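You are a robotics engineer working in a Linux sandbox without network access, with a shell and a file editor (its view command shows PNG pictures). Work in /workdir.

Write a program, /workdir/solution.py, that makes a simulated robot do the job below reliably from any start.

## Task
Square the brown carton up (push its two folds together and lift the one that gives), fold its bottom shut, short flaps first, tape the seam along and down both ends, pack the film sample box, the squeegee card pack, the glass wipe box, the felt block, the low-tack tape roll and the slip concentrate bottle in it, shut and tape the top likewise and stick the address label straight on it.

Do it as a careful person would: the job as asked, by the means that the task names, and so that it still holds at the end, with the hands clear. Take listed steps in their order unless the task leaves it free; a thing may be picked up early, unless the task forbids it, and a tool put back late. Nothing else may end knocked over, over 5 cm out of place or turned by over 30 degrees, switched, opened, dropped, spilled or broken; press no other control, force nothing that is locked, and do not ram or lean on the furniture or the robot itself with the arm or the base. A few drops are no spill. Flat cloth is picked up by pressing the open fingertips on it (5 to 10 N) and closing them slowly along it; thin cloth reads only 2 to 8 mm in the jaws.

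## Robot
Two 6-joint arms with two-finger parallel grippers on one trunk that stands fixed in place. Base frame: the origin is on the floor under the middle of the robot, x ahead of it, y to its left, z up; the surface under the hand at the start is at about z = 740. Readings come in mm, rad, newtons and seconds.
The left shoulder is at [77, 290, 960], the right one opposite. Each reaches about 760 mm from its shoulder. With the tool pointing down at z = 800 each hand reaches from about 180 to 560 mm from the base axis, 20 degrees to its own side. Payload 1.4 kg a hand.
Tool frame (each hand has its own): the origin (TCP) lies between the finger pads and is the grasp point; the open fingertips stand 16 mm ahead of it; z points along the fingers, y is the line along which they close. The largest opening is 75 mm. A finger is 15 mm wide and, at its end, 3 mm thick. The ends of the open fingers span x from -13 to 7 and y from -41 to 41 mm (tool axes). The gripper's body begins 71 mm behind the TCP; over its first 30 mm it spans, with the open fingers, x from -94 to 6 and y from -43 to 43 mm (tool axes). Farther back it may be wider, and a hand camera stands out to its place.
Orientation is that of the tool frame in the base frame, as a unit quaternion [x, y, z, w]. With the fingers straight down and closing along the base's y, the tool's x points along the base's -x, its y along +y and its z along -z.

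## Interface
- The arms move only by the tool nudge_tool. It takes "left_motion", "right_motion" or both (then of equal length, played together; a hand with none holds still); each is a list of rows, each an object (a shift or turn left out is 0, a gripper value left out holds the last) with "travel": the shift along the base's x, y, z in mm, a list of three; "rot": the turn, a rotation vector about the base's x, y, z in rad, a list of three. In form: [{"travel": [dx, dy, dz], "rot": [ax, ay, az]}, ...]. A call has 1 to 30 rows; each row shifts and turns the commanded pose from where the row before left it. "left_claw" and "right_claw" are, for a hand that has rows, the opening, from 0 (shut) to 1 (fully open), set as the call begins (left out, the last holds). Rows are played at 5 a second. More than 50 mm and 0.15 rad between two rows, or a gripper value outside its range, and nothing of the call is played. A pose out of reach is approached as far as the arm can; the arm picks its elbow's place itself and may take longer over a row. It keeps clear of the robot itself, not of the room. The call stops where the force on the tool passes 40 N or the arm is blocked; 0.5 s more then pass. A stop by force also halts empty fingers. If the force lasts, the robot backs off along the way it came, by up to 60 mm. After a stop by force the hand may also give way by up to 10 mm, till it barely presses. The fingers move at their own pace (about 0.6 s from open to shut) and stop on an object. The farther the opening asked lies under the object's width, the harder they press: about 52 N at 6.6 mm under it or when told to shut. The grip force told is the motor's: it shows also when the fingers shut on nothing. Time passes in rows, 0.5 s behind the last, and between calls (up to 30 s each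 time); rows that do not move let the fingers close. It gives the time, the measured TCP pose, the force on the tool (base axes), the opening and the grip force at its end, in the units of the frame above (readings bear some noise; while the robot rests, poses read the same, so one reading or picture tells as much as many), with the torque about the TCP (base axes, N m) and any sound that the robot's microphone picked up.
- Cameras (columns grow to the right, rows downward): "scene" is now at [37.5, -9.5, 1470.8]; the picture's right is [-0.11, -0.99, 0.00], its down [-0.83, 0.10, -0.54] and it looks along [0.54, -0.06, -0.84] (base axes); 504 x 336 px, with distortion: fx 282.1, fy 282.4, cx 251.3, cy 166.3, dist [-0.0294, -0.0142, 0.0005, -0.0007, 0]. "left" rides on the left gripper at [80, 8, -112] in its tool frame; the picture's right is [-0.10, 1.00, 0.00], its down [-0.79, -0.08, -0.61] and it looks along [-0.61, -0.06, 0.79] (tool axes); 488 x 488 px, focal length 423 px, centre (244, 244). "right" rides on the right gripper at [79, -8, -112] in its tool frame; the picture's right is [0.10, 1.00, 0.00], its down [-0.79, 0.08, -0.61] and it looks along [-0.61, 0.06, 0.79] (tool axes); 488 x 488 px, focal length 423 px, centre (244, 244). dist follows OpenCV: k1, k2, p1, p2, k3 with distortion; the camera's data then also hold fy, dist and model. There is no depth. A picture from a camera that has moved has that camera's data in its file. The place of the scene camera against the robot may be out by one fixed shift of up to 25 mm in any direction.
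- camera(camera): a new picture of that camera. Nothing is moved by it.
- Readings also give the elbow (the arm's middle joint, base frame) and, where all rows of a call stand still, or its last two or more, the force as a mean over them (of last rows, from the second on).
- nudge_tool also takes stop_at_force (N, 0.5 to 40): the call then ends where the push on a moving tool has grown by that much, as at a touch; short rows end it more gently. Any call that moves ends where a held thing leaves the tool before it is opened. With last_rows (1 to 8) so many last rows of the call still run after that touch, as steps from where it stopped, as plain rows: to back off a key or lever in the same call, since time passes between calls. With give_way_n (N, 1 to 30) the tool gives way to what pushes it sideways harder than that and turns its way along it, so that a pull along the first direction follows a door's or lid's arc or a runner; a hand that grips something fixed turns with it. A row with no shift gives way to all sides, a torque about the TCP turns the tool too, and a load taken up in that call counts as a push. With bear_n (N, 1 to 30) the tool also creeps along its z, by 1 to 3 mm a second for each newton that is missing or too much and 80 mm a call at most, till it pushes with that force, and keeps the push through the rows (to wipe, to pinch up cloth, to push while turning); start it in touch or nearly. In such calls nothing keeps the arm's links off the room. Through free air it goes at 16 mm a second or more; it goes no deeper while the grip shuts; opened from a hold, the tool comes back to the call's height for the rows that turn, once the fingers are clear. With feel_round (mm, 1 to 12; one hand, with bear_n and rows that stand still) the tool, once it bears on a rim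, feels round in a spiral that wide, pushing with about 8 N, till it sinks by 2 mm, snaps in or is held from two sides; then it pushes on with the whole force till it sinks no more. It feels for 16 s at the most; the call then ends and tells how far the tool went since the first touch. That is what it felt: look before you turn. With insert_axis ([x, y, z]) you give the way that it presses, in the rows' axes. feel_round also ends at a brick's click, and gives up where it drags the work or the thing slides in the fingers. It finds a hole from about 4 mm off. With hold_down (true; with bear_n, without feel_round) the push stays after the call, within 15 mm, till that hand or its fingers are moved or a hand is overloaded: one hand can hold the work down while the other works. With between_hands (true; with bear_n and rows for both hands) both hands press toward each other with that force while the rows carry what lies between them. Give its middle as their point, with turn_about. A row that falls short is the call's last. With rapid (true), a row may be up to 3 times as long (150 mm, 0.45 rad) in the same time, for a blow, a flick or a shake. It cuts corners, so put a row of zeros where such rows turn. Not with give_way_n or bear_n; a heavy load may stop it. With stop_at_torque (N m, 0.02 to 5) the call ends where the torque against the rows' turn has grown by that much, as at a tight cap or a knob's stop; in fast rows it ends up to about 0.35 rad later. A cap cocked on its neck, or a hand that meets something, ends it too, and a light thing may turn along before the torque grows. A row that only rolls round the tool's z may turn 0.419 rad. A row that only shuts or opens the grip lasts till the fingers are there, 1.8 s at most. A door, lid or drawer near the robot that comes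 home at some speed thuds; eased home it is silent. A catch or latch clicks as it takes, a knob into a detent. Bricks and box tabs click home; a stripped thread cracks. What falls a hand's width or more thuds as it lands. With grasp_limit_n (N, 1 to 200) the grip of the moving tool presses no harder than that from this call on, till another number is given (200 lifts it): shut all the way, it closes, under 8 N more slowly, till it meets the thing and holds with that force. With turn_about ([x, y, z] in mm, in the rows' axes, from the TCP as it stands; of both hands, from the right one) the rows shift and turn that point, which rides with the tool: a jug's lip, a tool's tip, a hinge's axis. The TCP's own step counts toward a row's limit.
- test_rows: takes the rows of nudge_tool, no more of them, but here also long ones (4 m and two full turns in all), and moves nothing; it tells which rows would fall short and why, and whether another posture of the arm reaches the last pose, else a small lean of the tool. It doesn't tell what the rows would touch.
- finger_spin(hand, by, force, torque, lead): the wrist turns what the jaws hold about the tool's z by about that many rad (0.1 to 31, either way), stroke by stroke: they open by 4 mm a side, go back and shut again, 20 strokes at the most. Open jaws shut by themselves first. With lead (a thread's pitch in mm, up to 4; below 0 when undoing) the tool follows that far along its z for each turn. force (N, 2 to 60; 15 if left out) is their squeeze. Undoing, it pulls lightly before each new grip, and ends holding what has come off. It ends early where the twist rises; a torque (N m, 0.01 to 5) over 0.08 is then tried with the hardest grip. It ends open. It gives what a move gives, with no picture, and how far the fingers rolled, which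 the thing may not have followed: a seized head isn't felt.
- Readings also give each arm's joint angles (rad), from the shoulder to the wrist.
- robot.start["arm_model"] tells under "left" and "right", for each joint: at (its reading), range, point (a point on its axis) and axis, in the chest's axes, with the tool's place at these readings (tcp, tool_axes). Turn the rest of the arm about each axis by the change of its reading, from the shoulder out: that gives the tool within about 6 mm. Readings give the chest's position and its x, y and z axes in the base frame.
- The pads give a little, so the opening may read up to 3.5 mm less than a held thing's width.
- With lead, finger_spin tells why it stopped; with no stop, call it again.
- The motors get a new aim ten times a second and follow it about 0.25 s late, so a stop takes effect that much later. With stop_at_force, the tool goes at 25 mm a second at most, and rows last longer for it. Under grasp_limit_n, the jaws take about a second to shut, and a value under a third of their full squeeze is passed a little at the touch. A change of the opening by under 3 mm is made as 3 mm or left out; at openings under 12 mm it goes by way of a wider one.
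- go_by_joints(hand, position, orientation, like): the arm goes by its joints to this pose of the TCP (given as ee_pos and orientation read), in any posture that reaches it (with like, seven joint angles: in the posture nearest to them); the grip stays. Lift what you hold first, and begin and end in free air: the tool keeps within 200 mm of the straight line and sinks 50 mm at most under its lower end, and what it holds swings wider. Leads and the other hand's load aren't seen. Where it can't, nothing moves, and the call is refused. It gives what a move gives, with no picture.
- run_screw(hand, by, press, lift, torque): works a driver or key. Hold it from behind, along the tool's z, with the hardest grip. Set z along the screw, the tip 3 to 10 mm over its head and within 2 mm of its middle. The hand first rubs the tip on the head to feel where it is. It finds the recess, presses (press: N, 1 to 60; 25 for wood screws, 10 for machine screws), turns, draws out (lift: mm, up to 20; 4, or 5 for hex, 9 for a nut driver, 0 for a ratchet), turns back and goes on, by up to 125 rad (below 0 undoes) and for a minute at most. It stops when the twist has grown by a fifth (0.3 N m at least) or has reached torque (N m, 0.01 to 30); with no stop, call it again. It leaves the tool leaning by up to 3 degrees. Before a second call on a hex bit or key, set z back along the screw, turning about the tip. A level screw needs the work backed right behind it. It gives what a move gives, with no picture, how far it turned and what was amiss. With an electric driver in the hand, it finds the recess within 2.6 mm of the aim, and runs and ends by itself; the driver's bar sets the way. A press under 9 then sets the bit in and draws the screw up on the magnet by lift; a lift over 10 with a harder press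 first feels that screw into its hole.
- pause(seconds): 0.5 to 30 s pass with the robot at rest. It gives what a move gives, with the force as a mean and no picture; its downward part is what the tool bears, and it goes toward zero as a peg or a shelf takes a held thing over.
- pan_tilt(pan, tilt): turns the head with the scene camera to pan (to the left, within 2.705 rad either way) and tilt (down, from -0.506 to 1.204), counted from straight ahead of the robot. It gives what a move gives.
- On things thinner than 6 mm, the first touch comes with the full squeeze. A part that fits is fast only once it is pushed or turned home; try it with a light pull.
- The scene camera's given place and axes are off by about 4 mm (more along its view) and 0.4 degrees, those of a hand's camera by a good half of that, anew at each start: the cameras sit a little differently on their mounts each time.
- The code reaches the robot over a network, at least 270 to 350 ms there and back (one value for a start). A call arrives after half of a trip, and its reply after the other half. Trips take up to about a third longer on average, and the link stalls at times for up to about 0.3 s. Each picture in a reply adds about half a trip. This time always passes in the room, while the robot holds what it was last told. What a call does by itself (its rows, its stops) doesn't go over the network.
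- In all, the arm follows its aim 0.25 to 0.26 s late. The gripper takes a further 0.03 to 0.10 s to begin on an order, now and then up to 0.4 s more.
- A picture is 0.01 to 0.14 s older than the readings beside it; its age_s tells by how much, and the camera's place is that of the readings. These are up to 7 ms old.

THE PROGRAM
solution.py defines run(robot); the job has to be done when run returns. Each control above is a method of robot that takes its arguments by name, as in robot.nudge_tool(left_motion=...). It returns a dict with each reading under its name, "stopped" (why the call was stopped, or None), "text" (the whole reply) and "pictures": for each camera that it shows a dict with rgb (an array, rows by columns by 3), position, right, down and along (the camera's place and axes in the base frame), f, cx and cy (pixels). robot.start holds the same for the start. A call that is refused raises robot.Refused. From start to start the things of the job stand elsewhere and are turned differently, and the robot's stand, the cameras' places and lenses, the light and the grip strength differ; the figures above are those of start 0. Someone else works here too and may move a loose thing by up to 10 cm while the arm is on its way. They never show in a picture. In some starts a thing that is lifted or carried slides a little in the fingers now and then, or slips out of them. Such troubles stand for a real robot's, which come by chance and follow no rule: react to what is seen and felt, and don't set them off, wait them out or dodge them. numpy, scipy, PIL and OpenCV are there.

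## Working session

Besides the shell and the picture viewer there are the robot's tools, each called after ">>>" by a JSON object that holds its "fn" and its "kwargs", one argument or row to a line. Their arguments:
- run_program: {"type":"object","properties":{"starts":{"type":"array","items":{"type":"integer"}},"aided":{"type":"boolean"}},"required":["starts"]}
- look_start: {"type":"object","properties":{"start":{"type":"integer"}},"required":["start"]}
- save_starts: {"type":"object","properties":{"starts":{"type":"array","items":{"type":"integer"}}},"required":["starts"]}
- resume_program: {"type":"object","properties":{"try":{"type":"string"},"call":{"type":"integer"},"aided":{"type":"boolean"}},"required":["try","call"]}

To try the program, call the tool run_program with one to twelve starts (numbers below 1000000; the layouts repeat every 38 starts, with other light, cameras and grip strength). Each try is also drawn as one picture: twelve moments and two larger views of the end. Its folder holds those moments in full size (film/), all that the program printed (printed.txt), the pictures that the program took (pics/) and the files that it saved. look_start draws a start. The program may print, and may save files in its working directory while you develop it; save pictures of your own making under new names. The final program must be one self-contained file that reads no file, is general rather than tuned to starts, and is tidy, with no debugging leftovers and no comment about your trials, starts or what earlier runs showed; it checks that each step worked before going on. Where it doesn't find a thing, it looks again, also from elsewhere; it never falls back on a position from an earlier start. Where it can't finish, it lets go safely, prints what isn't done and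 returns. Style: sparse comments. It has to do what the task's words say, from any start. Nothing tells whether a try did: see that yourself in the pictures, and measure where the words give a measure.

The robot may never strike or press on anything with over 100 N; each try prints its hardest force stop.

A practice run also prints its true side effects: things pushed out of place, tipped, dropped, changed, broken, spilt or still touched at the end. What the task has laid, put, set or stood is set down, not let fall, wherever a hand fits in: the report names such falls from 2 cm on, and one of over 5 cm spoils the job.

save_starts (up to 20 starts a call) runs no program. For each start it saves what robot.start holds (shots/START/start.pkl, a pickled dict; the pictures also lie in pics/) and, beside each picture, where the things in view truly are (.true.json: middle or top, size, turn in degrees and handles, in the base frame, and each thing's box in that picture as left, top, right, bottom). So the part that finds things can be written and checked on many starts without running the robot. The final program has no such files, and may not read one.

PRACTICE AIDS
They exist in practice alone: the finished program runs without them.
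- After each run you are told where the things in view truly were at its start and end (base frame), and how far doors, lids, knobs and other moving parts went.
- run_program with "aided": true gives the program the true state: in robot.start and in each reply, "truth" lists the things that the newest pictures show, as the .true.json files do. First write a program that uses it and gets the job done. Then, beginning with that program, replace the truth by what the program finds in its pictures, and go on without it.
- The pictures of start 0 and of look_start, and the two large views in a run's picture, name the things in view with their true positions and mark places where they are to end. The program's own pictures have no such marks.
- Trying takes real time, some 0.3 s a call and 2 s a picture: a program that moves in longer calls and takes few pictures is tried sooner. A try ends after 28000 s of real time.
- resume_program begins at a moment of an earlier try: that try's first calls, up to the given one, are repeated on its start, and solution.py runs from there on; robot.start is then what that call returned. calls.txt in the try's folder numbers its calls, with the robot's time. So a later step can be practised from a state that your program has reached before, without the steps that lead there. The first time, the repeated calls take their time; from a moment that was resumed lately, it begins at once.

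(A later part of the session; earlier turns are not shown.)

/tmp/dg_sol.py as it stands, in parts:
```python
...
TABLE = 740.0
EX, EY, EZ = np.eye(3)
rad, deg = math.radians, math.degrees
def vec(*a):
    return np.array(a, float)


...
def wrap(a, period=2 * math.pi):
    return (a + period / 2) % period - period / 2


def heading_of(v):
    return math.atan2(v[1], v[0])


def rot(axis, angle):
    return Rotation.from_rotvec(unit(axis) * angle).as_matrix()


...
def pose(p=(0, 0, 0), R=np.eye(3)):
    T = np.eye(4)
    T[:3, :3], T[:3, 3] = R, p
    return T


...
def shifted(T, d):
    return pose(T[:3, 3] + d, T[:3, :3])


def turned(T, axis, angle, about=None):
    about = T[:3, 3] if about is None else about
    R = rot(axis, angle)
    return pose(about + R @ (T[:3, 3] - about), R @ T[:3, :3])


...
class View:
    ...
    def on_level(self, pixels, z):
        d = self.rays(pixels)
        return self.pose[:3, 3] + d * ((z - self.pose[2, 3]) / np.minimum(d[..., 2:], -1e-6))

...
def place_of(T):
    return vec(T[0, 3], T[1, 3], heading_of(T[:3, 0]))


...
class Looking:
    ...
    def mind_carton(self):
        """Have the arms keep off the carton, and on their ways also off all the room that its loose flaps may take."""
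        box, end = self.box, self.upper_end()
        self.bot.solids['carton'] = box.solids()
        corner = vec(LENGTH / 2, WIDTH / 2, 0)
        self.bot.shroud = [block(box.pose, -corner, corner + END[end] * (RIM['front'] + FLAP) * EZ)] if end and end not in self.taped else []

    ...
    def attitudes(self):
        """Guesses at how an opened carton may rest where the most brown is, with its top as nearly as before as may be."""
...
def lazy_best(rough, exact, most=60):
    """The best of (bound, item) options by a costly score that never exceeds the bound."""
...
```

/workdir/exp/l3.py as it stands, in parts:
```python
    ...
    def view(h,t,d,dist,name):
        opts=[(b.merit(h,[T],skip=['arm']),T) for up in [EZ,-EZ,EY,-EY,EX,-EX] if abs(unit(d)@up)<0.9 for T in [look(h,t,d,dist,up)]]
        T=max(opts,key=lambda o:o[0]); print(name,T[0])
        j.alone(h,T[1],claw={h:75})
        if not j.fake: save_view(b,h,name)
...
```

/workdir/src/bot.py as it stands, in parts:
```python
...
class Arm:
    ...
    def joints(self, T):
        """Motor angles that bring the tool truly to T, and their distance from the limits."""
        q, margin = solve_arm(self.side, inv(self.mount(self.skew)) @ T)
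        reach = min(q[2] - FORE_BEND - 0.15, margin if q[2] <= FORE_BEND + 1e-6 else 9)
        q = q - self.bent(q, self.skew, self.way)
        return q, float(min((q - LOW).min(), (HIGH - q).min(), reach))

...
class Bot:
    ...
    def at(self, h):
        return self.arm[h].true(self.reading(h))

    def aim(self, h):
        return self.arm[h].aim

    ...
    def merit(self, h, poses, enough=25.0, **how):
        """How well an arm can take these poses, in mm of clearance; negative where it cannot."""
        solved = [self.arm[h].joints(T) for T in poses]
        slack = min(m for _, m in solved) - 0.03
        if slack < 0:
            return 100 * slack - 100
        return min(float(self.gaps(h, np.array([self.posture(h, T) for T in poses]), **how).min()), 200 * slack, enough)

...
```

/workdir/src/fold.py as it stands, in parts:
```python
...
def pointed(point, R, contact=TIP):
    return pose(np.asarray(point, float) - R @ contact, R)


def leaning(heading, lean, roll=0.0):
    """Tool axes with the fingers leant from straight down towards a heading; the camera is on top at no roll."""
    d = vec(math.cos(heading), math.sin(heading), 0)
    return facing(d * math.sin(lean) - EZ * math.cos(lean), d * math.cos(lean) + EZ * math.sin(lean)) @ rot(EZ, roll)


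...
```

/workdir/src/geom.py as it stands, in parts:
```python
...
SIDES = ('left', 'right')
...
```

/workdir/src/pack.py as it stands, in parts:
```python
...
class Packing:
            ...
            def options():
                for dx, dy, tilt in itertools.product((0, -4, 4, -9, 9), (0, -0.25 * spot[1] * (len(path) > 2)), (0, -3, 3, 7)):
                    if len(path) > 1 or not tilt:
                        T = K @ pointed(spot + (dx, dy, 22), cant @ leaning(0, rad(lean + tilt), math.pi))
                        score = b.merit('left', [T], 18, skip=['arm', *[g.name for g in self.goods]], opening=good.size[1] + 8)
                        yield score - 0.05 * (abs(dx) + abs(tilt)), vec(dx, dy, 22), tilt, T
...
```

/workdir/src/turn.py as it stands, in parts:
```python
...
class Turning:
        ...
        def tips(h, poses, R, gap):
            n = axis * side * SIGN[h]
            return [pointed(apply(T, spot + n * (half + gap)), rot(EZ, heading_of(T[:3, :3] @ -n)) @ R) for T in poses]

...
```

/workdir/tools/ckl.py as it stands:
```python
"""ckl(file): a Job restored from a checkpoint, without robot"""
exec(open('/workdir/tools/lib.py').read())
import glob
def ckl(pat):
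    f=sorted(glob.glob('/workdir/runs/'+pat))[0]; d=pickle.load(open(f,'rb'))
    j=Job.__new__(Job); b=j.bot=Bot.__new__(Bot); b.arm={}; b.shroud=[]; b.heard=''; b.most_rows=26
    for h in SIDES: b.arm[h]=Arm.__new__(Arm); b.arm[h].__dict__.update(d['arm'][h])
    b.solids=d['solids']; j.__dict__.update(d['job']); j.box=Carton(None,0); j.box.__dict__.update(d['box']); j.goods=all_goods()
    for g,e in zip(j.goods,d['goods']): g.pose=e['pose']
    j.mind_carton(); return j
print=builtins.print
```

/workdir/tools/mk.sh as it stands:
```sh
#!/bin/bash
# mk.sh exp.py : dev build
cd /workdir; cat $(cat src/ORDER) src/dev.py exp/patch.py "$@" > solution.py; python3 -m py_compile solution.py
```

```bash
cd /workdir; export OMP_NUM_THREADS=1; tools/e <<'E'
sub('pack', '''        self.rest(*rests[0])

    def rest(self, size, slot, grip):
        """Take on a way of lying: the slot is on the carton's floor; the grip is lean, place along and height of the fingertips."""
        self.size, self.slot, self.grip = vec(*size), vec(*slot), grip
''', '''        self.lie(rests[0])

    def lie(self, rest):
        """Take on a way of lying: its size, its slot on the carton's floor, and its grip as lean, place along and height of the fingertips."""
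        size, slot, grip = self.rest = rest
        self.size, self.slot, self.grip = vec(*size), vec(*slot), grip
''')
sub('find', '''    found = []
    for blob, rest in''', '''    found, before = [], good.rest
    for blob, rest in''')
sub('find', '''        good.rest(*rest)
        middle, toppled = view.on_level(blob, TABLE + good.size[2] / 2).mean(0), rest is not good.rests[0]
''', '''        good.lie(rest)
        middle = view.on_level(blob, TABLE + good.size[2] / 2).mean(0)
''')
sub('find', "range(0, 360 if toppled else 180, 12))", "range(0, 180 if rest == good.rests[0] else 360, 12))")
sub('find', "- 0.15 * toppled, level", "- 0.15 * (rest != before), level")
sub('find', '''    score, P, rest = max(found, key=rating, default=(0, None, good.rests[0]))
    good.rest(*rest)
''', '''    score, P, rest = max([f for f in found if f[0] > 1.35], key=rating, default=(0, None, before))
    good.lie(rest)
''')
sub('find', "    return P if score > 1.35 else None", "    return P")
E
grep -n "\.rest\b\|\.rests\|'goods'" src/*.py tools/*.py | cut -c1-200; sed -n 1,226p src/dev.py | grep -n "def ck" -A32 | cut -c1-220
```

```text
src/dev.py:181:        for g, e in zip(s.goods, d['goods']): g.pose = e['pose']; g.__dict__.update({k: v for k, v in e.items() if k not in g.__dict__})
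src/dev.py:185:        d = dict(arm={h: a.__dict__ for h, a in b.arm.items()}, solids=b.solids, box=s.box.__dict__, goods=[g.__dict__ for g in s.goods], job={k: v for k, v in s.__dict__.items() if k n
src/find.py:169:    found, before = [], good.rest
src/find.py:170:    for blob, rest in itertools.product(blobs(view.coloured(*good.hue) * free, 12)[:3], good.rests):
src/find.py:174:        turns = np.radians([0] if good.is_round else range(0, 180 if rest == good.rests[0] else 360, 12))
src/pack.py:9:        self.name, self.hue, self.printed, self.rests, self.grey = name, hue, printed, rests, grey
src/pack.py:15:        size, slot, grip = self.rest = rest
tools/ckl.py:9:    for g,e in zip(j.goods,d['goods']): g.pose=e['pose']
tools/dry.py:30:            for g,e in zip(j.goods,d['goods']): j.place_good(g,e['pose'])
72:def ck(b, note=''):
73-    L = b.last
74-    pickle.dump(({h: a.__dict__ for h, a in b.arm.items()}, b.memo), open('/workdir/ck/%s_%.1f_%.1f.pkl' % (b.start, L['time_s'], L['left_ee_pos'][0]), 'wb'))
75-    print('CK', note, L['time_s'], 'call +%d' % NCALL[0])
76-def tip(p, R): return pose(np.asarray(p, float) - R @ vec(0, 0, 16), R)
77-def live(b, keys='wall'):
78-    T = things(b.last); o = []
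79-    for n, x in T.items():
80-        if any(k in n for k in keys.split(',')) and 'inside' not in n:
81-            n = n.replace('brown carton ', '').replace(' flap', '').replace('bottom', 'B').replace('top', 'T')
82-            if 'now' in x: o.append('%s %d' % (n, x['now']) + (' c%s' % [int(a) for a in x['centre']] if 'wall' in n else ''))
83-            else: o.append('%s %s y%d t%d' % (n, [int(a) for a in x['centre']], x['yaw'], x['tilt']))
84-    return '; '.join(o)
85-def true_carton(r):
86-    T = things(r); i = T['brown carton inside']
87-    return i
88-CAM = {'left': pose((80, 8, -112), np.column_stack([unit([-0.10, 1, 0]), unit(np.cross([-0.61, -0.06, 0.79], [-0.10, 1, 0])), unit([-0.61, -0.06, 0.79])])),
89-       'right': pose((79, -8, -112), np.column_stack([unit([0.10, 1, 0]), unit(np.cross([-0.61, 0.06, 0.79], [0.10, 1, 0])), unit([-0.61, 0.06, 0.79])]))}
90-def look(h, target, d, dist, up):
91-    """tool pose so that the camera looks along d at target; 'up' = where picture top points"""
92-    d = unit(d); y = -unit(np.asarray(up, float) - d * np.dot(up, d)); C = pose(np.asarray(target, float) - d * dist, np.column_stack([np.cross(y, d), y, d]))
93-    U, _, V = np.linalg.svd(CAM[h][:3, :3])
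94-    return C @ turned(np.eye(4), EX, rad(-6)) @ inv(pose(CAM[h][:3, 3], U @ V))
95-def save_view(b, h, name):
96-    r = b.robot.camera(camera=h); p = dict(r['pictures'][h]); v = View(p)
97-    if h in SIDES: P = b.at(h) @ inv(b.reading(h)) @ v.pose @ small(b.arm[h].skew[16:22])
98-    else: P = v.pose
99-    pickle.dump((p, P, {k: b.at(k) for k in SIDES}, things(r)), open(name + '.pkl', 'wb'))
100-    return r
101-def gun_true(r):
102-    g = [x for n, x in things(r).items() if 'gun' in n]
103-    return pose(g[0]['centre'], rot(EZ, rad(g[0]['yaw']))) if g else None
104-def gunpose(B, s, z, lam):
--
182:    def ck(s, t=''):
183-        if s.fake: return print('CK', t, '%.0fs' % s.bot.last['time_s'], 'cpu %.0f' % time.process_time())
184-        b = s.bot; L = b.last
185-        d = dict(arm={h: a.__dict__ for h, a in b.arm.items()}, solids=b.solids, box=s.box.__dict__, goods=[g.__dict__ for g in s.goods], job={k: v for k, v in s.__dict__.items() if k not in ('bot', 'box', 'goods', '
186-        pickle.dump(d, open('ck_%.1f_%.3f_%.1f_%s.pkl' % (L['time_s'], L['left_joint angles'][0], L['right_ee_pos'][0], t.replace(' ', '-')), 'wb'))
187-        print('CK', t, '%.0fs' % L['time_s'], 'call +%d' % NCALL[0], 'cpu %.0f' % time.process_time())
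188-    def saw(s, name, v):
189-        if s.fake: return
190-        s.shots += 1; s.T.update(things(s.bot.last))
191-        pickle.dump(dict(rgb=v.rgb.astype(np.uint8), open=np.packbits(v.open > 0), pose=v.pose, focal=v.focal, centre=v.centre, dist=v.dist, truth=things(s.bot.last), gauge=s.gauge, name=name,
192-                         box=s.box and dict(s.box.__dict__), taped=s.taped, at={h: s.bot.at(h) for h in SIDES}, w={h: s.bot.width(h) for h in SIDES}, gun=s.gun), open('v%03d.pkl' % s.shots, 'wb'))
193-    def calibrated(s, S):
194-        c = s.T.get('brown carton'); print('cal', [round(e.left) for _, _, e in S], s.scene_error[:3], len(s.places))
195-        if c:
196-            t = level(*c['centre'][:2], rad(c['yaw'])) @ pose((75, 0, 0)); m = place_of(s.box.pose)
197-            s.gauge = pose(np.r_[m[:2] - t[:2, 3], 0]); GAUGE[0] = s.gauge; print('gauge', s.gauge[:2, 3], deg(wrap(m[2] - rad(c['yaw']))))
198-    def truebox(s):
199-        B, th = box_true(s.bot.last)
200-        return (None, th) if B is None else (s.gauge @ B, th)
201-    def surveyed(s, v, box, share, cov, sup):
202-        B, th = s.truebox(); o = 'survey v%d %.0fs %.2f %.2f %d at %d,%d,%d y%d sh%d' % (s.shots, s.bot.last['time_s'], share, cov, sup, *box.pose[:3, 3], deg(heading_of(box.pose[:3, 0])), deg(box.shear))
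203-        T = things(s.bot.last); fl = {k: deg(a) for k, a in box.flaps.items()}
204-        if B is not None: o += ' | err %s r%s sh%.0f' % ((box.pose[:3, 3] - B[:3, 3]).round().astype(int), np.degrees(rotvec(box.pose @ inv(B))).round().astype(int), deg(box.shear - th))
205-        for k, a in fl.items():
206-            x = T.get('brown carton %s %s flap' % k)
207-            if k[1] not in s.taped and (abs(a) > 4 or x and abs(x['now']) > 4): o += ' %s%s%d/%s' % (k[0][0].upper(), k[1][0], a, '%d' % x['now'] if x else '?')
208-        print(o)
209-    def confirmed(s, v, parts, share, cov): print('   confirm v%d %.2f %.2f' % (s.shots, share, cov), np.concatenate(corners_of(parts)).mean(0).round())
210-    def stocked(s, g, P, v):
211-        x = s.T.get(g.name)
212-        print('   stock v%d' % s.shots, g.name[:5], '%.2f' % v.score, 'MISSING' if P is None else P[:2, 3].round().astype(int), '' if P is None or not x else 'err %s %.0f' % ((P[:2, 3] - apply(s.gauge, x['centre'])[:
213-    def rep(s, S, t):
214-        if not s.fake: print('  roll', t, s.roller(S).round(0), 'F', (s.bot.push('right') @ S[:3, :3]).round(0), boxline(s.bot)[:22])
```

```bash
cd /workdir; export OMP_NUM_THREADS=1; cat exp/full.py; sed -i "s/^UNTIL.*/UNTIL = 'squeegee card pack'/" exp/full.py; tools/mk.sh exp/full.py; W=170 tools/lg 81_130 'CK fold and tape the bottom' 'CK turn it over' | head -70
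```

```text
UNTIL=None
def run(robot):
    j=DevJob(robot); j.until=getattr(robot,'until',None) if j.fake else UNTIL
    if j.done: patch(j)
    try:
        left=j.work()
        if not j.fake: builtins.print('left:',left[:2]); after(j)
    except Exception as e:
        if j.fake: raise
        builtins.print('FAILED after', j.done[-1:], repr(e)[:100])
CK fold and tape the bottom 876s call +417
 clasps [(18, [0.0, -0.71, 0.71], 45), (-23, [-0.67, 0.67, 0.32], 25)]
 clasps [(18, [0.0, -0.71, 0.71], 45), (-102, [-0.27, -0.73, 0.63], 55)]
 clasps [(18, [0.0, -0.71, 0.71], 45), (-129, [0.0, -0.9, 0.44], 35)]
 clasps [(-18, [-0.95, -0.0, 0.32], 25), (18, [0.0, 0.71, 0.71], 45)]
 best -10.828475158722876
turn it over: found no way to move the carton
CK trouble 876s call +417
survey v78 884s 0.93 0.99 83 at 484,-86,866 y-40 sh89
 poster [829.38, -87.43, 0.06, 0.5, 422.06, 304.28]
 stock v78 glass 1.52 [599 250] err [3. 3.] -71
 stock v78 low-t 1.73 [520 245] err [-3. -0.] 0
 stock v78 squee 1.79 [640 309] err [-1. 2.] -1
 stock v78 film 1.84 [719 127] err [1. 2.] 0
 stock v78 felt 1.77 [450 354] err [-3. -1.] 2
 stock v78 slip 1.63 [427 257] err [1. 2.] 0
 clasps [(18, [0.0, -0.71, 0.71], 45), (-23, [-0.67, 0.67, 0.32], 25)]
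 clasps [(18, [0.0, -0.71, 0.71], 45), (-102, [-0.27, -0.73, 0.63], 55)]
 clasps [(18, [0.0, -0.71, 0.71], 45), (-129, [0.0, -0.9, 0.44], 35)]
 clasps [(-18, [-0.95, -0.0, 0.32], 25), (18, [0.0, 0.71, 0.71], 45)]
 best -11.032936233043497
turn it over: found no way to move the carton
CK trouble 884s call +422
survey v80 893s 0.93 0.99 83 at 484,-86,866 y-40 sh89
 poster [829.37, -87.42, 0.06, 0.5, 422.03, 304.26]
 stock v80 glass 1.54 [595 246] err [-1. -1.] -11
 stock v80 low-t 1.73 [520 245] err [-4. -0.] 0
 stock v80 squee 1.78 [640 309] err [-1. 2.] -1
 stock v80 film 1.84 [719 127] err [1. 2.] 0
 stock v80 felt 1.78 [450 354] err [-3. -1.] 3
 stock v80 slip 1.63 [427 257] err [1. 1.] 0
 clasps [(18, [0.0, -0.71, 0.71], 45), (-23, [-0.67, 0.67, 0.32], 25)]
 clasps [(18, [0.0, -0.71, 0.71], 45), (-102, [-0.27, -0.73, 0.63], 55)]
 clasps [(18, [0.0, -0.71, 0.71], 45), (-129, [0.0, -0.9, 0.44], 35)]
 clasps [(-18, [-0.95, -0.0, 0.32], 25), (18, [0.0, 0.71, 0.71], 45)]
 choose move the carton [-11.1]
 !! margin left -0.03 [0.52, 1.19, 0.36, 1.33, 1.2, -1.79]
survey v81 904s 0.88 0.99 69 at 482,-89,866 y-40 sh89
 !! margin left -0.03 [0.52, 1.2, 0.36, 1.33, 1.2, -1.79]
 clasped 913s box 481,-92,867 yaw-40 sh90 Bb90 Fb90 Lb89 | l e9,6,10 F5,8,3 r e-6,-6,-5 F-6,-7,0 
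 !! margin left -0.17 [0.56, 1.26, 0.24, 1.4, 1.16, -1.85]
 tips [ 5 4 11] [ -1 -12 -5] 914s box 480,-90,866 yaw-39 sh90 Bb90 Fb90 Lb89 | l e6,3,16 F7,6,3 r e-1,-12,-8 F-6,-8,1 
 !! margin left -0.26 [0.55, 1.28, 0.24, 1.43, 1.14, -1.97]
 tips [-2 11 10] [ 4 -18 -5] 916s box 479,-86,866 yaw-37 sh90 Bb90 Fb90 Lb89 | l e-1,10,20 F7,6,5 r e6,-20,-11 F-5,-9,0 
 !! margin left -0.4 [0.54, 1.3, 0.24, 1.47, 1.13, -2.08]
 tips [-7 16 10] [ 5 -22 -5] 917s box 478,-84,866 yaw-38 sh90 Bb90 Fb90 Lb89 | l e-9,19,24 F7,6,6 r e12,-31,-13 F-7,-11,2 
 !! margin left -0.4 [0.54, 1.3, 0.24, 1.47, 1.13, -2.08]
 !! margin left -0.53 [0.5, 1.28, 0.24, 1.5, 1.15, -2.14]
survey v82 922s 0.84 0.99 65 at 462,-80,866 y-42 sh89
 clasps [(18, [0.0, -0.71, 0.71], 45), (14, [0.29, -0.79, 0.54], 45)]
 clasps [(18, [0.0, -0.71, 0.71], 45), (-105, [-0.0, -0.78, 0.63], 55)]
 clasps [(-18, [-0.95, -0.0, 0.32], 25), (18, [0.0, -0.71, 0.71], 45)]
 choose move the carton [20.6]
 !! margin left -0.53 [0.5, 1.28, 0.24, 1.5, 1.15, -2.14]
survey v83 933s 0.87 0.99 68 at 465,-81,866 y-41 sh89
 clasped 940s box 465,-77,867 yaw-42 sh90 Bb90 Fb90 Lb89 | l e1,2,-1 F-8,8,3 r e1,2,-1 F5,-4,0 
 tips [-2 0 -1] [-2 2 -3] 942s box 470,-78,866 yaw-47 sh90 Bb90 Fb90 Lb89 | l e-1,1,-1 F-7,8,3 r e-1,3,-3 F4,-4,0 
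 tips [-1 0 -1] [-1 2 -3] 943s box 479,-79,866 yaw-53 sh90 Bb90 Fb90 Lb89 | l e-1,0,-2 F-5,7,1 r e-1,2,-5 F4,-5,0 
 tips [0 0 1] [-1 2 -2] 944s box 488,-77,867 yaw-59 sh90 Bb90 Fb90 Lb89 | l e0,0,0 F-5,8,1 r e0,3,-5 F4,-5,-1 
survey v84 948s 0.93 0.99 86 at 486,-81,866 y-58 sh89
survey v84 948s 0.93 0.99 86 at 486,-81,866 y-57 sh89
survey v84 948s 0.93 0.99 86 at 486,-81,866 y-58 sh89
 clasps [(18, [0.0, -0.71, 0.71], 45), (17, [0.0, 0.78, 0.63], 55)]
 choose lay the carton down [17.2]
survey v85 957s 0.93 0.99 86 at 486,-81,866 y-58 sh89
 clasped 966s box 487,-79,867 yaw-59 sh90 Bb90 Fb90 Lb89 | l e-2,2,-2 F-7,11,1 r e-1,3,-4 F6,-7,-3 
 tips [-2 1 -3] [-3 4 -4] 967s box 495,-80,878 yaw-62 z-0.13,-0.08,-0.99 sh90 Bb90 Fb90 Lb89 | l e-2,1,-3 F-5,9,0 r e-2,4,-6 F5,-7,-3 
 tips [2 1 4] [-2 3 -3] 969s box 502,-83,887 yaw-66 z-0.34,-0.15,-0.93 sh90 Bb90 Fb90 Lb89 | l e1,0,2 F-5,10,1 r e-2,3,-7 F5,-7,-2 
 tips [3 1 1] [-1 5 0] 970s box 507,-83,891 yaw-68 z-0.47,-0.21,-0.86 sh90 Bb90 Fb90 Lb89 | l e3,1,1 F-5,11,1 r e-2,4,-5 F4,-8,-1 
 tips [2 1 0] [-2 4 0] 972s box 507,-86,889 yaw-71 z-0.65,-0.26,-0.72 sh90 Bb90 Fb90 Lb89 | l e3,1,1 F-4,10,0 r e-2,4,-5 F3,-8,-1 
```

```bash
cd /workdir; W=170 tools/lg 81_117 'CK fold and tape the bottom' 'CK turn it over' | head -70
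```

```text
CK fold and tape the bottom 676s call +313
 clasps [(18, [0.0, -0.71, 0.71], 45), (-23, [-0.67, 0.67, 0.32], 25)]
 clasps [(18, [0.0, -0.71, 0.71], 45), (-103, [-0.27, -0.73, 0.63], 55)]
 clasps [(18, [0.0, -0.71, 0.71], 45), (-128, [0.0, -0.9, 0.44], 35)]
 clasps [(-21, [-0.9, -0.0, 0.44], 35), (18, [0.0, 0.71, 0.71], 45)]
 best -13.286974814869392
turn it over: found no way to move the carton
CK trouble 676s call +313
survey v61 684s 0.91 0.98 82 at 487,-85,866 y-41 sh89
 poster [737.97, 129.48, -0.05, 0.51, 421.61, 303.86]
 stock v61 glass 1.63 [682 333] err [-2. 1.] 4
 stock v61 low-t 1.80 [653 234] err [0. 1.] 0
 stock v61 squee 1.71 [705 431] err [-1. 2.] -0
 stock v61 film 1.82 [471 472] err [-3. -1.] 1
 stock v61 felt 1.79 [547 429] err [-0. 1.] 0
 stock v61 slip 1.60 [452 310] err [1. 1.] 0
 clasps [(18, [0.0, -0.71, 0.71], 45), (-23, [-0.67, 0.67, 0.32], 25)]
 clasps [(18, [0.0, -0.71, 0.71], 45), (-103, [-0.27, -0.73, 0.63], 55)]
 clasps [(18, [0.0, -0.71, 0.71], 45), (-128, [0.0, -0.9, 0.44], 35)]
 clasps [(-21, [-0.9, -0.0, 0.44], 35), (18, [0.0, 0.71, 0.71], 45)]
 best -13.335243103152417
turn it over: found no way to move the carton
CK trouble 684s call +318
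survey v63 694s 0.91 0.98 82 at 487,-86,866 y-41 sh89
 poster [737.95, 129.49, -0.05, 0.51, 421.6, 303.89]
 stock v63 glass 1.66 [682 334] err [-2. 1.] 4
 stock v63 low-t 1.80 [653 234] err [0. 1.] 0
 stock v63 squee 1.70 [705 432] err [-0. 2.] -0
 stock v63 film 1.82 [471 472] err [-2. -1.] 0
 stock v63 felt 1.79 [547 429] err [-0. 1.] 0
 stock v63 slip 1.57 [452 310] err [1. 1.] 0
 clasps [(18, [0.0, -0.71, 0.71], 45), (-23, [-0.67, 0.67, 0.32], 25)]
 clasps [(18, [0.0, -0.71, 0.71], 45), (-103, [-0.27, -0.73, 0.63], 55)]
 clasps [(18, [0.0, -0.71, 0.71], 45), (-128, [0.0, -0.9, 0.44], 35)]
 clasps [(-21, [-0.9, -0.0, 0.44], 35), (18, [0.0, 0.71, 0.71], 45)]
 choose move the carton [-13.4]
survey v64 704s 0.88 0.98 68 at 486,-86,866 y-40 sh89
 clasped 711s box 477,-94,870 yaw-39 z0.03,0.04,-1.00 sh90 Bb90 Fb90 Lb89 Ft-3 | l e5,7,7 F4,7,2 r e-4,-5,-7 F-5,-7,-1 
 tips [-4 -5 20] [ 2 -12 -8] 713s box 480,-95,877 yaw-40 z0.10,0.13,-0.99 sh90 Bb90 Fb90 Lb89 | l e-4,-5,24 F2,8,6 r e2,-12,-11 F-4,-6,-2 
 !! margin left -0.23 [0.47, 1.31, 0.24, 1.44, 0.93, -2.03]
 tips [-8 2 11] [ -3 -12 -7] 714s box 476,-90,873 yaw-44 z0.07,0.08,-0.99 sh90 Bb90 Fb90 Lb89 Ft2 | l e-8,2,25 F4,6,6 r e1,-16,-15 F-3,-6,-3 
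 !! margin left -0.39 [0.47, 1.32, 0.24, 1.5, 0.92, -2.15]
 tips [-14 14 -5] [ -4 -17 -6] 716s box 473,-87,866 yaw-43 sh90 Bb90 Fb90 Lb89 | l e-16,16,9 F6,5,5 r e2,-24,-17 F-4,-7,-2 
 !! margin left -0.39 [0.47, 1.32, 0.24, 1.5, 0.92, -2.15]
 !! margin left -0.54 [0.42, 1.3, 0.24, 1.54, 0.93, -2.21]
survey v65 720s 0.84 0.98 66 at 476,-79,866 y-44 sh89
 clasps [(18, [0.0, -0.71, 0.71], 45), (13, [0.29, -0.79, 0.54], 45)]
 clasps [(18, [0.0, -0.71, 0.71], 45), (-103, [0.31, -0.84, 0.44], 35)]
 clasps [(-21, [-0.9, -0.0, 0.44], 35), (18, [0.0, -0.71, 0.71], 45)]
 choose move the carton [20.1]
 !! margin left -0.54 [0.42, 1.3, 0.24, 1.54, 0.93, -2.21]
 !! margin left -0.03 [0.68, 1.2, 0.37, 1.41, 1.06, 1.12]
 >> [734.7] stopped in row 10 (left hand): the arm was blocked (hand on something outside); the commanded pose is now the measured one
turn it over: an arm was stopped on its way: stopped in row 10 (left hand): the arm was blocked (hand on something outside); the commanded pose is now the measured one
CK trouble 735s call +338
 !! margin left -0.13 [0.02, 1.25, 0.27, 1.45, 0.8, 0.42]
 rebase left [-3.1 2.1 -4.8]
survey v67 743s 0.04 0.28 -41 at 379,-68,865 y-43 sh89
survey v68 743s 0.19 0.60 -15 at 732,108,866 y-40 sh89
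survey v70 743s 0.05 0.17 -57 at 613,-1,865 y-66 sh89
survey v70 743s 0.41 0.90 7 at 710,232,866 y-23 sh89
survey v70 743s 0.46 0.93 0 at 694,187,818 y-9 sh89
survey v70 743s 0.37 0.89 -4 at 658,226,866 y51 sh89
survey v70 743s 0.44 0.90 -5 at 705,211,818 y49 sh89
survey v70 743s 0.86 0.97 64 at 667,210,866 y-78 sh89
survey v70 743s 0.74 0.98 20 at 643,207,818 y-76 sh89
survey v70 743s 0.86 0.97 64 at 667,210,866 y-78 sh89
survey v70 743s 0.74 0.98 20 at 643,207,818 y-76 sh89
survey v70 743s 0.86 0.97 64 at 667,210,866 y-77 sh89
survey v70 743s 0.74 0.98 20 at 643,207,818 y-75 sh89
```

```bash
cd /workdir; ls -la v/dry | head -5; for n in $(seq 0 37); do echo "$n: $(grep -m1 'spots' v/dry/$n.txt | sed 's/ \+/ /g' | cut -c1-90) $(grep -E 'choose (lay the carton down|move the carton)' v/dry/$n.txt | sed -E 's/ *choose (lay|move)[a-z ]*/\1/' | tr '\n' ' ')"; done; cat tools/dry.py | cut -c1-220
```

```text
total 332
drwxr-xr-x 2 agent agent   4096 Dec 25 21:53 .
drwxr-xr-x 4 agent agent   4096 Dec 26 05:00 ..
-rw-r--r-- 1 agent agent   3660 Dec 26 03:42 0.txt
-rw-r--r-- 1 agent agent   3822 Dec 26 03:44 1.txt
0:  spots [ 430. -110. -90.] [425. -85. 138.] [357.1 13.1 136. ] lay[14.9] move[19.1] 
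1:  spots [495. -40. -90.] [425. -85. 138.] [398.3 63.1 145. ] lay[14.9] move[24.2] move[27.0] 
2:  spots [445. -90. -90.] [425. -85. 138.] [385.4 45.7 142. ] lay[14.9] move[22.9] 
3:  spots [490.9 -80.9 -96.3] [485. -85. 138.] [445.9 58.9 148. ] move[8.9] lay[17.2] move[23.9] 
4:  spots [ 459.6 -169.4 -112. ] [425. -85. 138.] [385.4 45.7 142. ] lay[24.9] move[29.4] 
5:  spots [ 370. -150. -100.] [425. -85. 138.] [385.4 45.7 142. ] lay[24.9] move[29.4] 
6:  spots [ 370. -90. -100.] [425. -85. 138.] [385.4 45.7 142. ] lay[23.3] move[29.4] 
7:  spots [ 410. -130. -90.] [425. -85. 138.] [357.1 13.1 136. ] lay[14.9] move[19.1] 
8:  spots [ 410. -190. -90.] [425. -85. 138.] [385.4 45.7 142. ] lay[24.9] move[29.4] 
9:  spots [392.9 -57.9 -87. ] [425. -65. 144.] [385.4 45.7 142. ] lay[17.5] move[31.0] move[29.0] 
10:  spots [430. -50. -90.] [425. -65. 138.] [385.4 45.7 142. ] lay[24.3] move[31.0] move[23.3] 
11:  spots [ 418.8 -117.6 -84. ] [425. -85. 138.] [385.4 45.7 142. ] lay[24.9] move[29.4] 
12:  spots [ 370. -90. -100.] [425. -85. 138.] [385.4 45.7 142. ] lay[23.3] move[25.2] 
13:  spots [430. -10. -70.] [425. -65. 138.] [385.4 45.7 142. ] lay[24.9] move[31.0] 
14:  spots [ 390. -150. -110.] [425. -85. 132.] [385.4 45.7 142. ] lay[24.9] move[31.1] move[16.1] 
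15:  spots [445. -40. -90.] [405. -85. 132.] [385.4 45.7 142. ] lay[25.3] move[27.1] move[22.0] 
16:  spots [ 470. -170. -90.] [485. -85. 138.] [445.9 58.9 148. ] move[8.6] lay[17.2] move[23.9] 
17:  spots [430. -10. -80.] [425. -85. 138.] [385.4 45.7 142. ] lay[14.9] move[22.9] move[26.7] 
18:  spots [ 410. -70. -100.] [465. -45. 151.] [385.4 45.7 142. ] move[11.8] lay[25.6] move[27.6] 
19:  spots [436. 13.1 -80. ] [ 405. -145. 132.] [385.4 45.7 142. ] lay[14.9] move[24.4] move[23.8] 
20:  spots [ 395. -140. -90.] [425. -85. 138.] [385.4 45.7 142. ] lay[14.9] move[22.9] 
21:  spots [ 430. -170. -100.] [425. -85. 138.] [385.4 45.7 142. ] lay[14.9] move[22.9] 
22:  spots [ 490. -190. -100.] [445. -85. 138.] [418.5 19.9 142. ] lay[4.9] move[23.3] move[26.4] 
23:  spots [395. 10. -90.] [425. -25. 151.] [385.4 45.7 142. ] move[7.8] lay[17.2] move[21.4] move[26.8] 
24:  spots [394.9 -44.1 -77. ] [425. -65. 144.] [385.4 45.7 142. ] lay[9.1] move[22.9] move[20.4] 
25:  spots [450. -50. -90.] [445. -85. 138.] [402.8 32.2 142. ] lay[4.9] move[22.5] move[26.8] 
26:  spots [410. 10. -80.] [425. -45. 151.] [385.4 45.7 142. ] move[7.4] lay[17.2] move[22.3] move[24.5] 
27:  spots [ 449.9 -123.5 -112. ] [425. -85. 138.] [385.4 45.7 142. ] lay[14.9] move[22.9] 
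28:  spots [390. -10. -90.] [425. -45. 144.] [385.4 45.7 142. ] move[22.3] lay[17.2] move[22.3] 
29:  spots [ 393.6 -176.3 -98. ] [425. -85. 138.] [385.4 45.7 142. ] lay[14.9] move[22.9] 
30:  spots [ 502.2 -198.6 -96. ] [425. -85. 138.] [398.3 63.1 145. ] lay[14.9] move[24.2] move[25.7] 
31:  spots [372.6 -88.3 -98. ] [425. -85. 138.] [385.4 45.7 142. ] lay[14.9] move[22.9] 
32:  spots [410. -70. -90.] [425. -85. 138.] [385.4 45.7 142. ] lay[14.9] move[22.9] move[17.7] 
33:  spots [450. 50. -70.] [425. -85. 138.] [385.4 45.7 142. ] lay[14.9] move[22.9] 
34:  spots [ 445.5 -132.7 -95. ] [425. -85. 138.] [385.4 45.7 142. ] lay[14.9] move[22.9] 
35:  spots [409.4 -78. -92. ] [425. -85. 138.] [385.4 45.7 142. ] lay[14.9] move[22.9] 
36:  spots [410. -30. -90.] [405. -85. 132.] [385.4 45.7 142. ] lay[17.2] move[24.0] move[24.3] 
37:  spots [ 410. -110. -90.] [425. -85. 138.] [385.4 45.7 142. ] lay[14.9] move[22.9] 
"""dry.py LAYOUT|CKFILE : run solution.py against a kinematic fake with perfect sight"""
import sys,glob,os
exec(compile(open(os.environ.get('SOL','/workdir/solution.py')).read(),os.environ.get('SOL','/workdir/solution.py'),'exec'))
def layout(s):
    T={}
    for c in ('left','right','scene'): T.update({x['name']:x for x in json.load(open('/workdir/shots/%d/pics/000_%s.true.json'%(s,c)))['things']})
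    if 'brown carton' not in T:
        i=T.get('brown carton inside')
        if i: a=rad(i['yaw']); c=vec(*i['top'][:2])+45*vec(-math.sin(a),math.cos(a))
        else:
            i=T['brown carton back wall']; a=heading_of(i['axis'])+math.pi/2; c=vec(*i['centre'][:2])-150*vec(math.cos(a),math.sin(a))
        T['brown carton']=dict(centre=[*c,742],yaw=deg(wrap(a)))
    c=T['brown carton']['centre']
    T.setdefault('red tape gun',dict(centre=[c[0]+24,c[1]-431,769],yaw=0)); T.setdefault('address label',dict(centre=[c[0]+185,c[1]-320,815],yaw=-90))
    for g in all_goods(): T.setdefault(g.name,dict(centre=[c[0]+60,520,750],yaw=0))
    return T
class Fake:
    fake=True; Refused=RuntimeError
    def __init__(s,arg): s.start=pickle.load(open('/workdir/shots/15/start.pkl','rb')); s.t=0; s.n=0; s.arg=arg; s.claw={}; s.w=0; s.firm=False
    def setup(s,j):
        s.b=b=j.bot; s.j=j; s.held={}; s.was={}
        def survey(*a,**k): j.box.__dict__.update(j.box.settled().__dict__); j.mind_carton(); return True
        def confirm(h,name,shape,colours,x,spread): return np.array(x,float)
        j.look=lambda *a: None; j.see_grip=lambda *a: None; j.held_label=lambda: j.vantage('left',apply(b.aim('right'),hanging()[[8,9,22,23]]),['load'],facing=(lambda p:(lambda f:f*np.sign(f[2]))(unit(cross(p[2]-p[0],p[1
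        if not s.arg.isdigit(): j.restore(s.arg); b.last=s.reply(0); return
        n=int(s.arg)%38; T=layout(n); real=[f for f in sorted(glob.glob('/workdir/runs/0[7-9]*/ck_*look-round.pkl')+glob.glob('/workdir/runs/1*/ck_*look-round.pkl')) if int(re.search(r'start(\d+)',f)[1])%38==n]
        if real:
            d=pickle.load(open(real[-1],'rb')); j.bounds=d['job']['bounds']; b.solids['poster']=d['solids']['poster']; j.gun_lies(d['job']['gun']); j.label_lies(d['job']['label'])
            j.box=Carton(None,0); j.box.__dict__.update(d['box']); survey()
            for g,e in zip(j.goods,d['goods']): j.place_good(g,e['pose'])
        else:
            c=T['brown carton']; j.box=lying(*place_of(level(*c['centre'][:2],rad(c['yaw']))@pose((75,0,0)))); survey()
            B=table_bounds(View(pickle.load(open('/workdir/shots/%d/start.pkl'%n,'rb'))['pictures']['scene'])); E=B[0,0]; L=min(650,(B[1,1]+8)//50*50)
            j.bounds=np.array([(E,-700),(E+715,L)]); b.solids['poster']=[block(level(E+465-20*(E<190),L-550,0)@pose(R=rot(EY,0.52)),(0,-217,0),(124,217,334))]
            j.gun_lies(level(E+200,L-1000,0,GUN_LEVEL))
            c=T['address label']; j.label_lies(level(*c['centre'][:2],rad(c['yaw']+90),LABEL_LEVEL))
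            for g in j.goods: c=T[g.name]; j.place_good(g,level(*c['centre'][:2],rad(c['yaw'])))
        if int(s.arg)>=38:
            rng=np.random.default_rng(int(s.arg))
            for g in j.goods:
                for _ in range(200):
                    P=level(*(g.pose[:2,3]+rng.uniform(-70,70,2)),rng.uniform(-3.14,3.14)); pts=beads([g.solid(P)],15)[:,:3]
                    if distances(pts,j.besides(g.name)).min()>22 and j.on_table(pts)>5 and norm(P[:2,3]-(60,300))<760 and P[0,3]<min(735,j.bounds[0,0]+420): j.place_good(g,P); break
    def reply(s,dt):
        s.t+=dt; s.n+=1; s.b.heard+='rip'; r={**s.start,'time_s':s.t,'stopped':None,'text':''}
        for h,a in s.b.arm.items():
            T=arm_points(h,a.joints(a.aim)[0])[4]; r[h+'_ee_pos']=T[:3,3]; r[h+'_orientation']=Rotation.from_matrix(T[:3,:3]).as_quat(); r[h+'_width']=s.width(h,a)
        return r
    def width(s,h,a):
        w=s.claw.get(h,a.opening); j=s.j; p=a.aim[:3,3]
        if w>0: s.held.pop(h,None); s.was[h]=round(w); return w
        if h not in s.held:
            near=[(distances(p[None],[g.solid()])[0]+(0 if s.firm else 99),g.size[1]-1.5) for g in j.goods]+[(distances(p[None],gun_solids(j.gun))[0],21.8),(distances(p[None],j.box.solids())[0]-(22 if s.was.get(h)==60 el
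            d,x=min(near); s.held[h]=x if d<8 else 0
        return s.held[h]
    def nudge_tool(s,**k):
        s.claw.update({h:75*k[h+'_claw'] for h in SIDES if h+'_claw' in k}); s.firm=k.get('grasp_limit_n',25 if s.firm else 200)<200
        return s.reply(0.9+0.2*len(k.get('left_motion') or k['right_motion']))
    def pause(s,seconds): return s.reply(seconds)
    def pan_tilt(s,**k): return s.reply(1)
if __name__=='__main__':
  for a in sys.argv[1:]:
    F=Fake(a); t=time.time(); print('==',a)
    try: F.until=os.environ.get('U'); run(F)
    except Trouble as e: print('TROUBLE',e,'after',F.j.done[-1:])
    print('dry: %d calls, %.0f s sim, %.1f s cpu'%(F.n,F.t,time.time()-t))
```

>>> {"fn": "resume_program", "kwargs": {
  "try": "081_start72",
  "call": 491,
  "aided": true
}}

```text
start 72: the program ran to its end; ended at 1296 s after 131 calls; force stops 0; side effects: none; picture: runs/097_start72/film.png
truly, at the start (base frame, mm): brown carton middle [452.0, -58.0, 742.0], turned -95.0 degrees; film sample box middle [630.0, 263.0, 758.0], turned -154.0 degrees; brown carton inside top [407.0, -54.0, 818.0], turned -95.0 degrees; squeegee card pack middle [525.0, 151.0, 749.0], turned 10.0 degrees; glass wipe box middle [701.0, 104.0, 754.0], turned -76.0 degrees; felt block middle [360.0, 239.0, 752.0], turned -78.0 degrees; low-tack tape roll middle [394.0, 121.0, 749.0], turned 160.0 degrees; slip concentrate bottle middle [612.0, 125.0, 775.0], turned -8.0 degrees; brown carton back bottom flap middle [350.0, -199.0, 751.0], turned to 0.0 degrees (shut 90.0, open 0.0); brown carton front bottom flap middle [363.0, -50.0, 742.0], turned to 0.0 degrees (shut 90.0, open 0.0); brown carton left bottom flap middle [370.0, -15.0, 748.0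], turned to 0.0 degrees (shut 90.0, open 0.0); brown carton back wall middle [439.0, -207.0, 751.0], turned to 178.0 degrees (shut 90.0, open 0.0); brown carton left wall middle [455.0, -23.0, 748.0], turned to 2.0 degrees (shut 90.0, open 0.0); brown carton back top flap middle [527.0, -215.0, 751.0], turned to 0.0 degrees (shut 90.0, open 0.0); brown carton front top flap middle [540.0, -65.0, 742.0], turned to 0.0 degrees (shut 90.0, open 0.0); brown carton left top flap middle [540.0, -30.0, 748.0], turned to 0.0 degrees (shut 90.0, open 0.0)
truly, at the end (base frame, mm): brown carton middle [424.0, 99.0, 792.0], turned -38.0 degrees; film sample box middle [630.0, 263.0, 758.0], turned -154.0 degrees; brown carton inside top [377.0, 39.0, 748.0], turned -38.0 degrees; squeegee card pack middle [379.0, 66.0, 755.0], turned -39.0 degrees; glass wipe box middle [455.0, 27.0, 771.0], turned -44.0 degrees; felt block middle [360.0, 239.0, 752.0], turned -78.0 degrees; low-tack tape roll middle [418.0, -34.0, 757.0], turned 139.0 degrees; address label middle [674.0, -404.0, 815.0], turned -62.0 degrees; brown carton front top flap middle [425.0, 100.0, 881.0], turned to -2.8 degrees (shut 90.0, open 0.0); brown carton back top flap middle [330.0, -21.0, 881.0], turned to 1.1 degrees (shut 90.0, open 0.0); brown carton right top flap middle [465.0, -31.0, 877.0], turned to -0.0 degrees (shut 90.0, open 0.0); brown carton left top flap middle [288.0, 108.0, 877.0], turned to -1.1 degrees (shut 90.0, open 0.0); brown carton back wall middle [329.0, -22.0, 792.0], turned to 90.2 degrees (shut 90.0, open 0.0); brown carton right wall middle [465.0, -31.0, 792.0], turned to 89.8 degrees (shut 90.0, open 0.0); brown carton left wall middle [289.0, 108.0, 792.0], turned to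 89.8 degrees (shut 90.0, open 0.0); brown carton front bottom flap middle [401.0, 69.0, 742.0], turned to 90.1 degrees (shut 90.0, open 0.0)
truly, parts that move: brown carton back bottom flap turns from 90 (shut) to 0 (open) degrees: 0 at the start, -16 to 90.4 on the way, 90 at the end; brown carton front bottom flap turns from 90 (shut) to 0 (open) degrees: 0 at the start, 0 to 90.7 on the way, 90.1 at the end; brown carton left bottom flap turns from 90 (shut) to 0 (open) degrees: 0 at the start, -1.1 to 98.5 on the way, 89.8 at the end; brown carton back wall turns from 90 (shut) to 0 (open) degrees: 178 at the start, 45 to 178 on the way, 90.2 at the end; brown carton left wall turns from 90 (shut) to 0 (open) degrees: 2 at the start, 2 to 135 on the way, 89.8 at the end; brown carton back top flap turns from 90 (shut) to 0 (open) degrees: 0 at the start, 0 to 3.1 on the way, 1.1 at the end; brown carton front top flap turns from 90 (shut) to 0 (open) degrees: 0 at the start, -11.5 to 3.9 on the way, -2.8 at the end; brown carton left top flap turns from 90 (shut) to 0 (open) degrees: 0 at the start, -1.1 to 5.9 on the way, -1.1 at the end
TROUBLE 1072s glass wipe box found no way to reach the glass wipe box
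left: ['film sample box', 'felt block']
```

```bash
cd /workdir; export OMP_NUM_THREADS=1; cat > /tmp/c1.py <<'E'
import sys; sys.path.insert(0,'/workdir/tools')
from ckl import *
j=ckl('081_start130/ck_*fold-and-tape-the-bottom*'); b=j.bot
print(place_of(j.box.pose)*(1,1,57.3), j.bounds)
B0=j.box.pose.copy()
# which orientations can the right hand take at the right end wall, by offset
for (x,y,a) in ((485,-86,140),(492,-86,143)):
  h0=place_of(B0); B=shifted(turned(B0,EZ,wrap(rad(a)-h0[2],math.pi)),(x-h0[0],y-h0[1],0)); j.box.pose=B; j.mind_carton()
  ax=B[:3,0]*np.sign(B[:3,0]@(-0.2,1,0)); ahead=B[:3,1]*np.sign(B[:3,1]@(1,.5,0))
  for offs,dz in ((45,0),(50,-5),(60,0),(60,-25),(66,-25)):
    p=B[:3,3]-offs*ahead-ax*113.5+dz*EZ
    out=[]
    for lean,off,roll in itertools.product((12,18,25,35,45,55,65),(0,-20,20,-40,40,-55,55,-70,70),(90,-90,70,-70,110,-110,45,-45,135,-135,0,180)):
        R=leaning(rad(off),rad(lean)); R=R@rot(EZ,heading_of(R[0])+rad(roll))
        T=pointed(p,rot(EZ,heading_of(ax))@R)
        s=b.merit('right',[T],skip=['arm','fingers'],opening=0)
        if s>-3:
            f=max(0,abs(R[0,0])-0.15)+max(0,0.6-abs(R[0,1]))
            out.append((round(min(s,18)-20*f),round(s),lean,off,roll,R[0].round(2).tolist()))
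    print(x,a,offs,dz,sorted(out,reverse=True)[:4])
E
python3 /tmp/c1.py
```

```text
[484.3 -86.2 -40.4] [[ 370. -700.]
 [1086.  448.]]
485 140 45 0 [(18, 22, 65, -55, 90, [0.0, -0.85, 0.52]), (16, 16, 65, -55, -90, [0.0, 0.85, 0.52]), (16, 16, 55, -55, 90, [0.0, -0.88, 0.47]), (15, 25, 65, -55, 70, [0.29, -0.8, 0.52])]
485 140 50 -5 [(18, 25, 65, -55, 90, [0.0, -0.85, 0.52]), (18, 20, 55, -55, 90, [0.0, -0.88, 0.47]), (15, 25, 65, -55, 70, [0.29, -0.8, 0.52]), (15, 23, 55, -55, 70, [0.3, -0.83, 0.47])]
485 140 60 0 [(18, 25, 65, -55, 90, [0.0, -0.85, 0.52]), (18, 25, 55, -55, 90, [0.0, -0.88, 0.47]), (18, 21, 65, -55, -90, [0.0, 0.85, 0.52]), (17, 17, 55, -55, -90, [-0.0, 0.88, 0.47])]
485 140 60 -25 [(18, 25, 65, -55, 90, [0.0, -0.85, 0.52]), (18, 25, 55, -55, 90, [0.0, -0.88, 0.47]), (18, 21, 45, -40, 90, [0.0, -0.84, 0.54]), (16, 16, 65, -55, -90, [0.0, 0.85, 0.52])]
485 140 66 -25 [(18, 25, 65, -55, 90, [0.0, -0.85, 0.52]), (18, 25, 55, -55, 90, [0.0, -0.88, 0.47]), (18, 25, 45, -40, 90, [0.0, -0.84, 0.54]), (18, 19, 65, -55, -90, [0.0, 0.85, 0.52])]
492 143 45 0 [(18, 22, 65, -55, 90, [0.0, -0.85, 0.52]), (16, 16, 65, -55, -90, [0.0, 0.85, 0.52]), (16, 16, 55, -55, 90, [0.0, -0.88, 0.47]), (15, 25, 65, -55, 70, [0.29, -0.8, 0.52])]
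492 143 50 -5 [(18, 25, 65, -55, 90, [0.0, -0.85, 0.52]), (18, 20, 55, -55, 90, [0.0, -0.88, 0.47]), (15, 25, 65, -55, 70, [0.29, -0.8, 0.52]), (15, 23, 55, -55, 70, [0.3, -0.83, 0.47])]
492 143 60 0 [(18, 25, 65, -55, 90, [0.0, -0.85, 0.52]), (18, 25, 55, -55, 90, [0.0, -0.88, 0.47]), (18, 21, 65, -55, -90, [0.0, 0.85, 0.52]), (18, 20, 45, -55, 90, [0.0, -0.91, 0.41])]
492 143 60 -25 [(18, 25, 65, -55, 90, [0.0, -0.85, 0.52]), (18, 25, 55, -55, 90, [0.0, -0.88, 0.47]), (18, 20, 45, -55, 90, [0.0, -0.91, 0.41]), (16, 16, 65, -55, -90, [0.0, 0.85, 0.52])]
492 143 66 -25 [(18, 25, 65, -55, 90, [0.0, -0.85, 0.52]), (18, 25, 55, -55, 90, [0.0, -0.88, 0.47]), (18, 25, 45, -55, 90, [0.0, -0.91, 0.41]), (18, 19, 65, -55, -90, [0.0, 0.85, 0.52])]
```

```bash
cd /workdir; export OMP_NUM_THREADS=1; tools/e <<'E'
sub('turn', '''        def options(h):
            for lean, off, roll in itertools.product((25, 35, 45, 55, 65), (0, -20, 20, -40, 40), (90, -90, 70, -70, 110, -110, 45, -45, 135, -135, 0, 180)):
                R = leaning(rad(off), rad(lean))
                R = R @ rot(EZ, heading_of(R[0]) + rad(roll))
                score = 18.0
                for T, room in zip(tips(h, marks, R, 0), rooms):
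                    score = min(score, b.merit(h, [T], skip=['arm', 'fingers'], opening=0, instead=room)) if score > 0 else score
                if score > 0:
                    score = min(score, b.merit(h, tips(h, [path[0], path[-1]], R, 30), skip=['arm', 'carton'], opening=0) + 10)
                yield score - fuss * (max(0, abs(R[0, 0]) - 0.15) + max(0, 0.6 - abs(R[0, 1]))) - 0.02 * abs(off), R
        best = {h: max(options(h), key=rating) for h in SIDES}
''', '''        def attitudes():
            for lean, off, roll in itertools.product((25, 35, 45, 55, 65), (0, -20, 20, -40, 40, -55, 55), (90, -90, 70, -70, 110, -110, 45, -45, 135, -135, 0, 180)):
                R = leaning(rad(off), rad(lean))
                R = R @ rot(EZ, heading_of(R[0]) + rad(roll))
                yield 18 - fuss * (max(0, abs(R[0, 0]) - 0.15) + max(0, 0.6 - abs(R[0, 1])) + 2 * max(0, 0.42 - R[0, 2])) - 0.03 * abs(off), R

        def rated(h, bound, R):
            score = b.merit(h, tips(h, [path[0], path[-1]], R, 30), 8, skip=['arm', 'carton'], opening=0) + 10
            for T, room in zip(tips(h, marks, R, 0), rooms) if score > -50 else []:
                score = min(score, b.merit(h, [T], skip=['arm', 'fingers'], opening=0, instead=room))
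            return bound - 18 + score
        best = {h: lazy_best(attitudes(), functools.partial(rated, h), 500) for h in SIDES}
''')
sub('bot', '''        claw = claw or {}
        ends =''', '''        claw = claw or {}
        for h in goals:
            if self.arm[h].joints(self.aim(h))[1] < -0.01:
                self.arm[h].aim = self.at(h)
        ends =''')
E
head -20 src/geom.py; grep -n "optimize\|functools" src/*.py | cut -c1-120
```

```text
import collections
import contextlib
import itertools
import math
import re
import numpy as np
import cv2
from scipy import ndimage, optimize
from scipy.optimize import least_squares
from scipy.spatial.transform import Rotation

SIDES = ('left', 'right')
SIGN = {'left': 1.0, 'right': -1.0}
OTHER = {'left': 'right', 'right': 'left'}
TABLE = 740.0
EX, EY, EZ = np.eye(3)
rad, deg = math.radians, math.degrees


def vec(*a):
src/geom.py:8:from scipy import ndimage, optimize
src/geom.py:9:from scipy.optimize import least_squares
src/turn.py:31:        best = {h: lazy_best(attitudes(), functools.partial(rated, h), 500) for h in SIDES}
```

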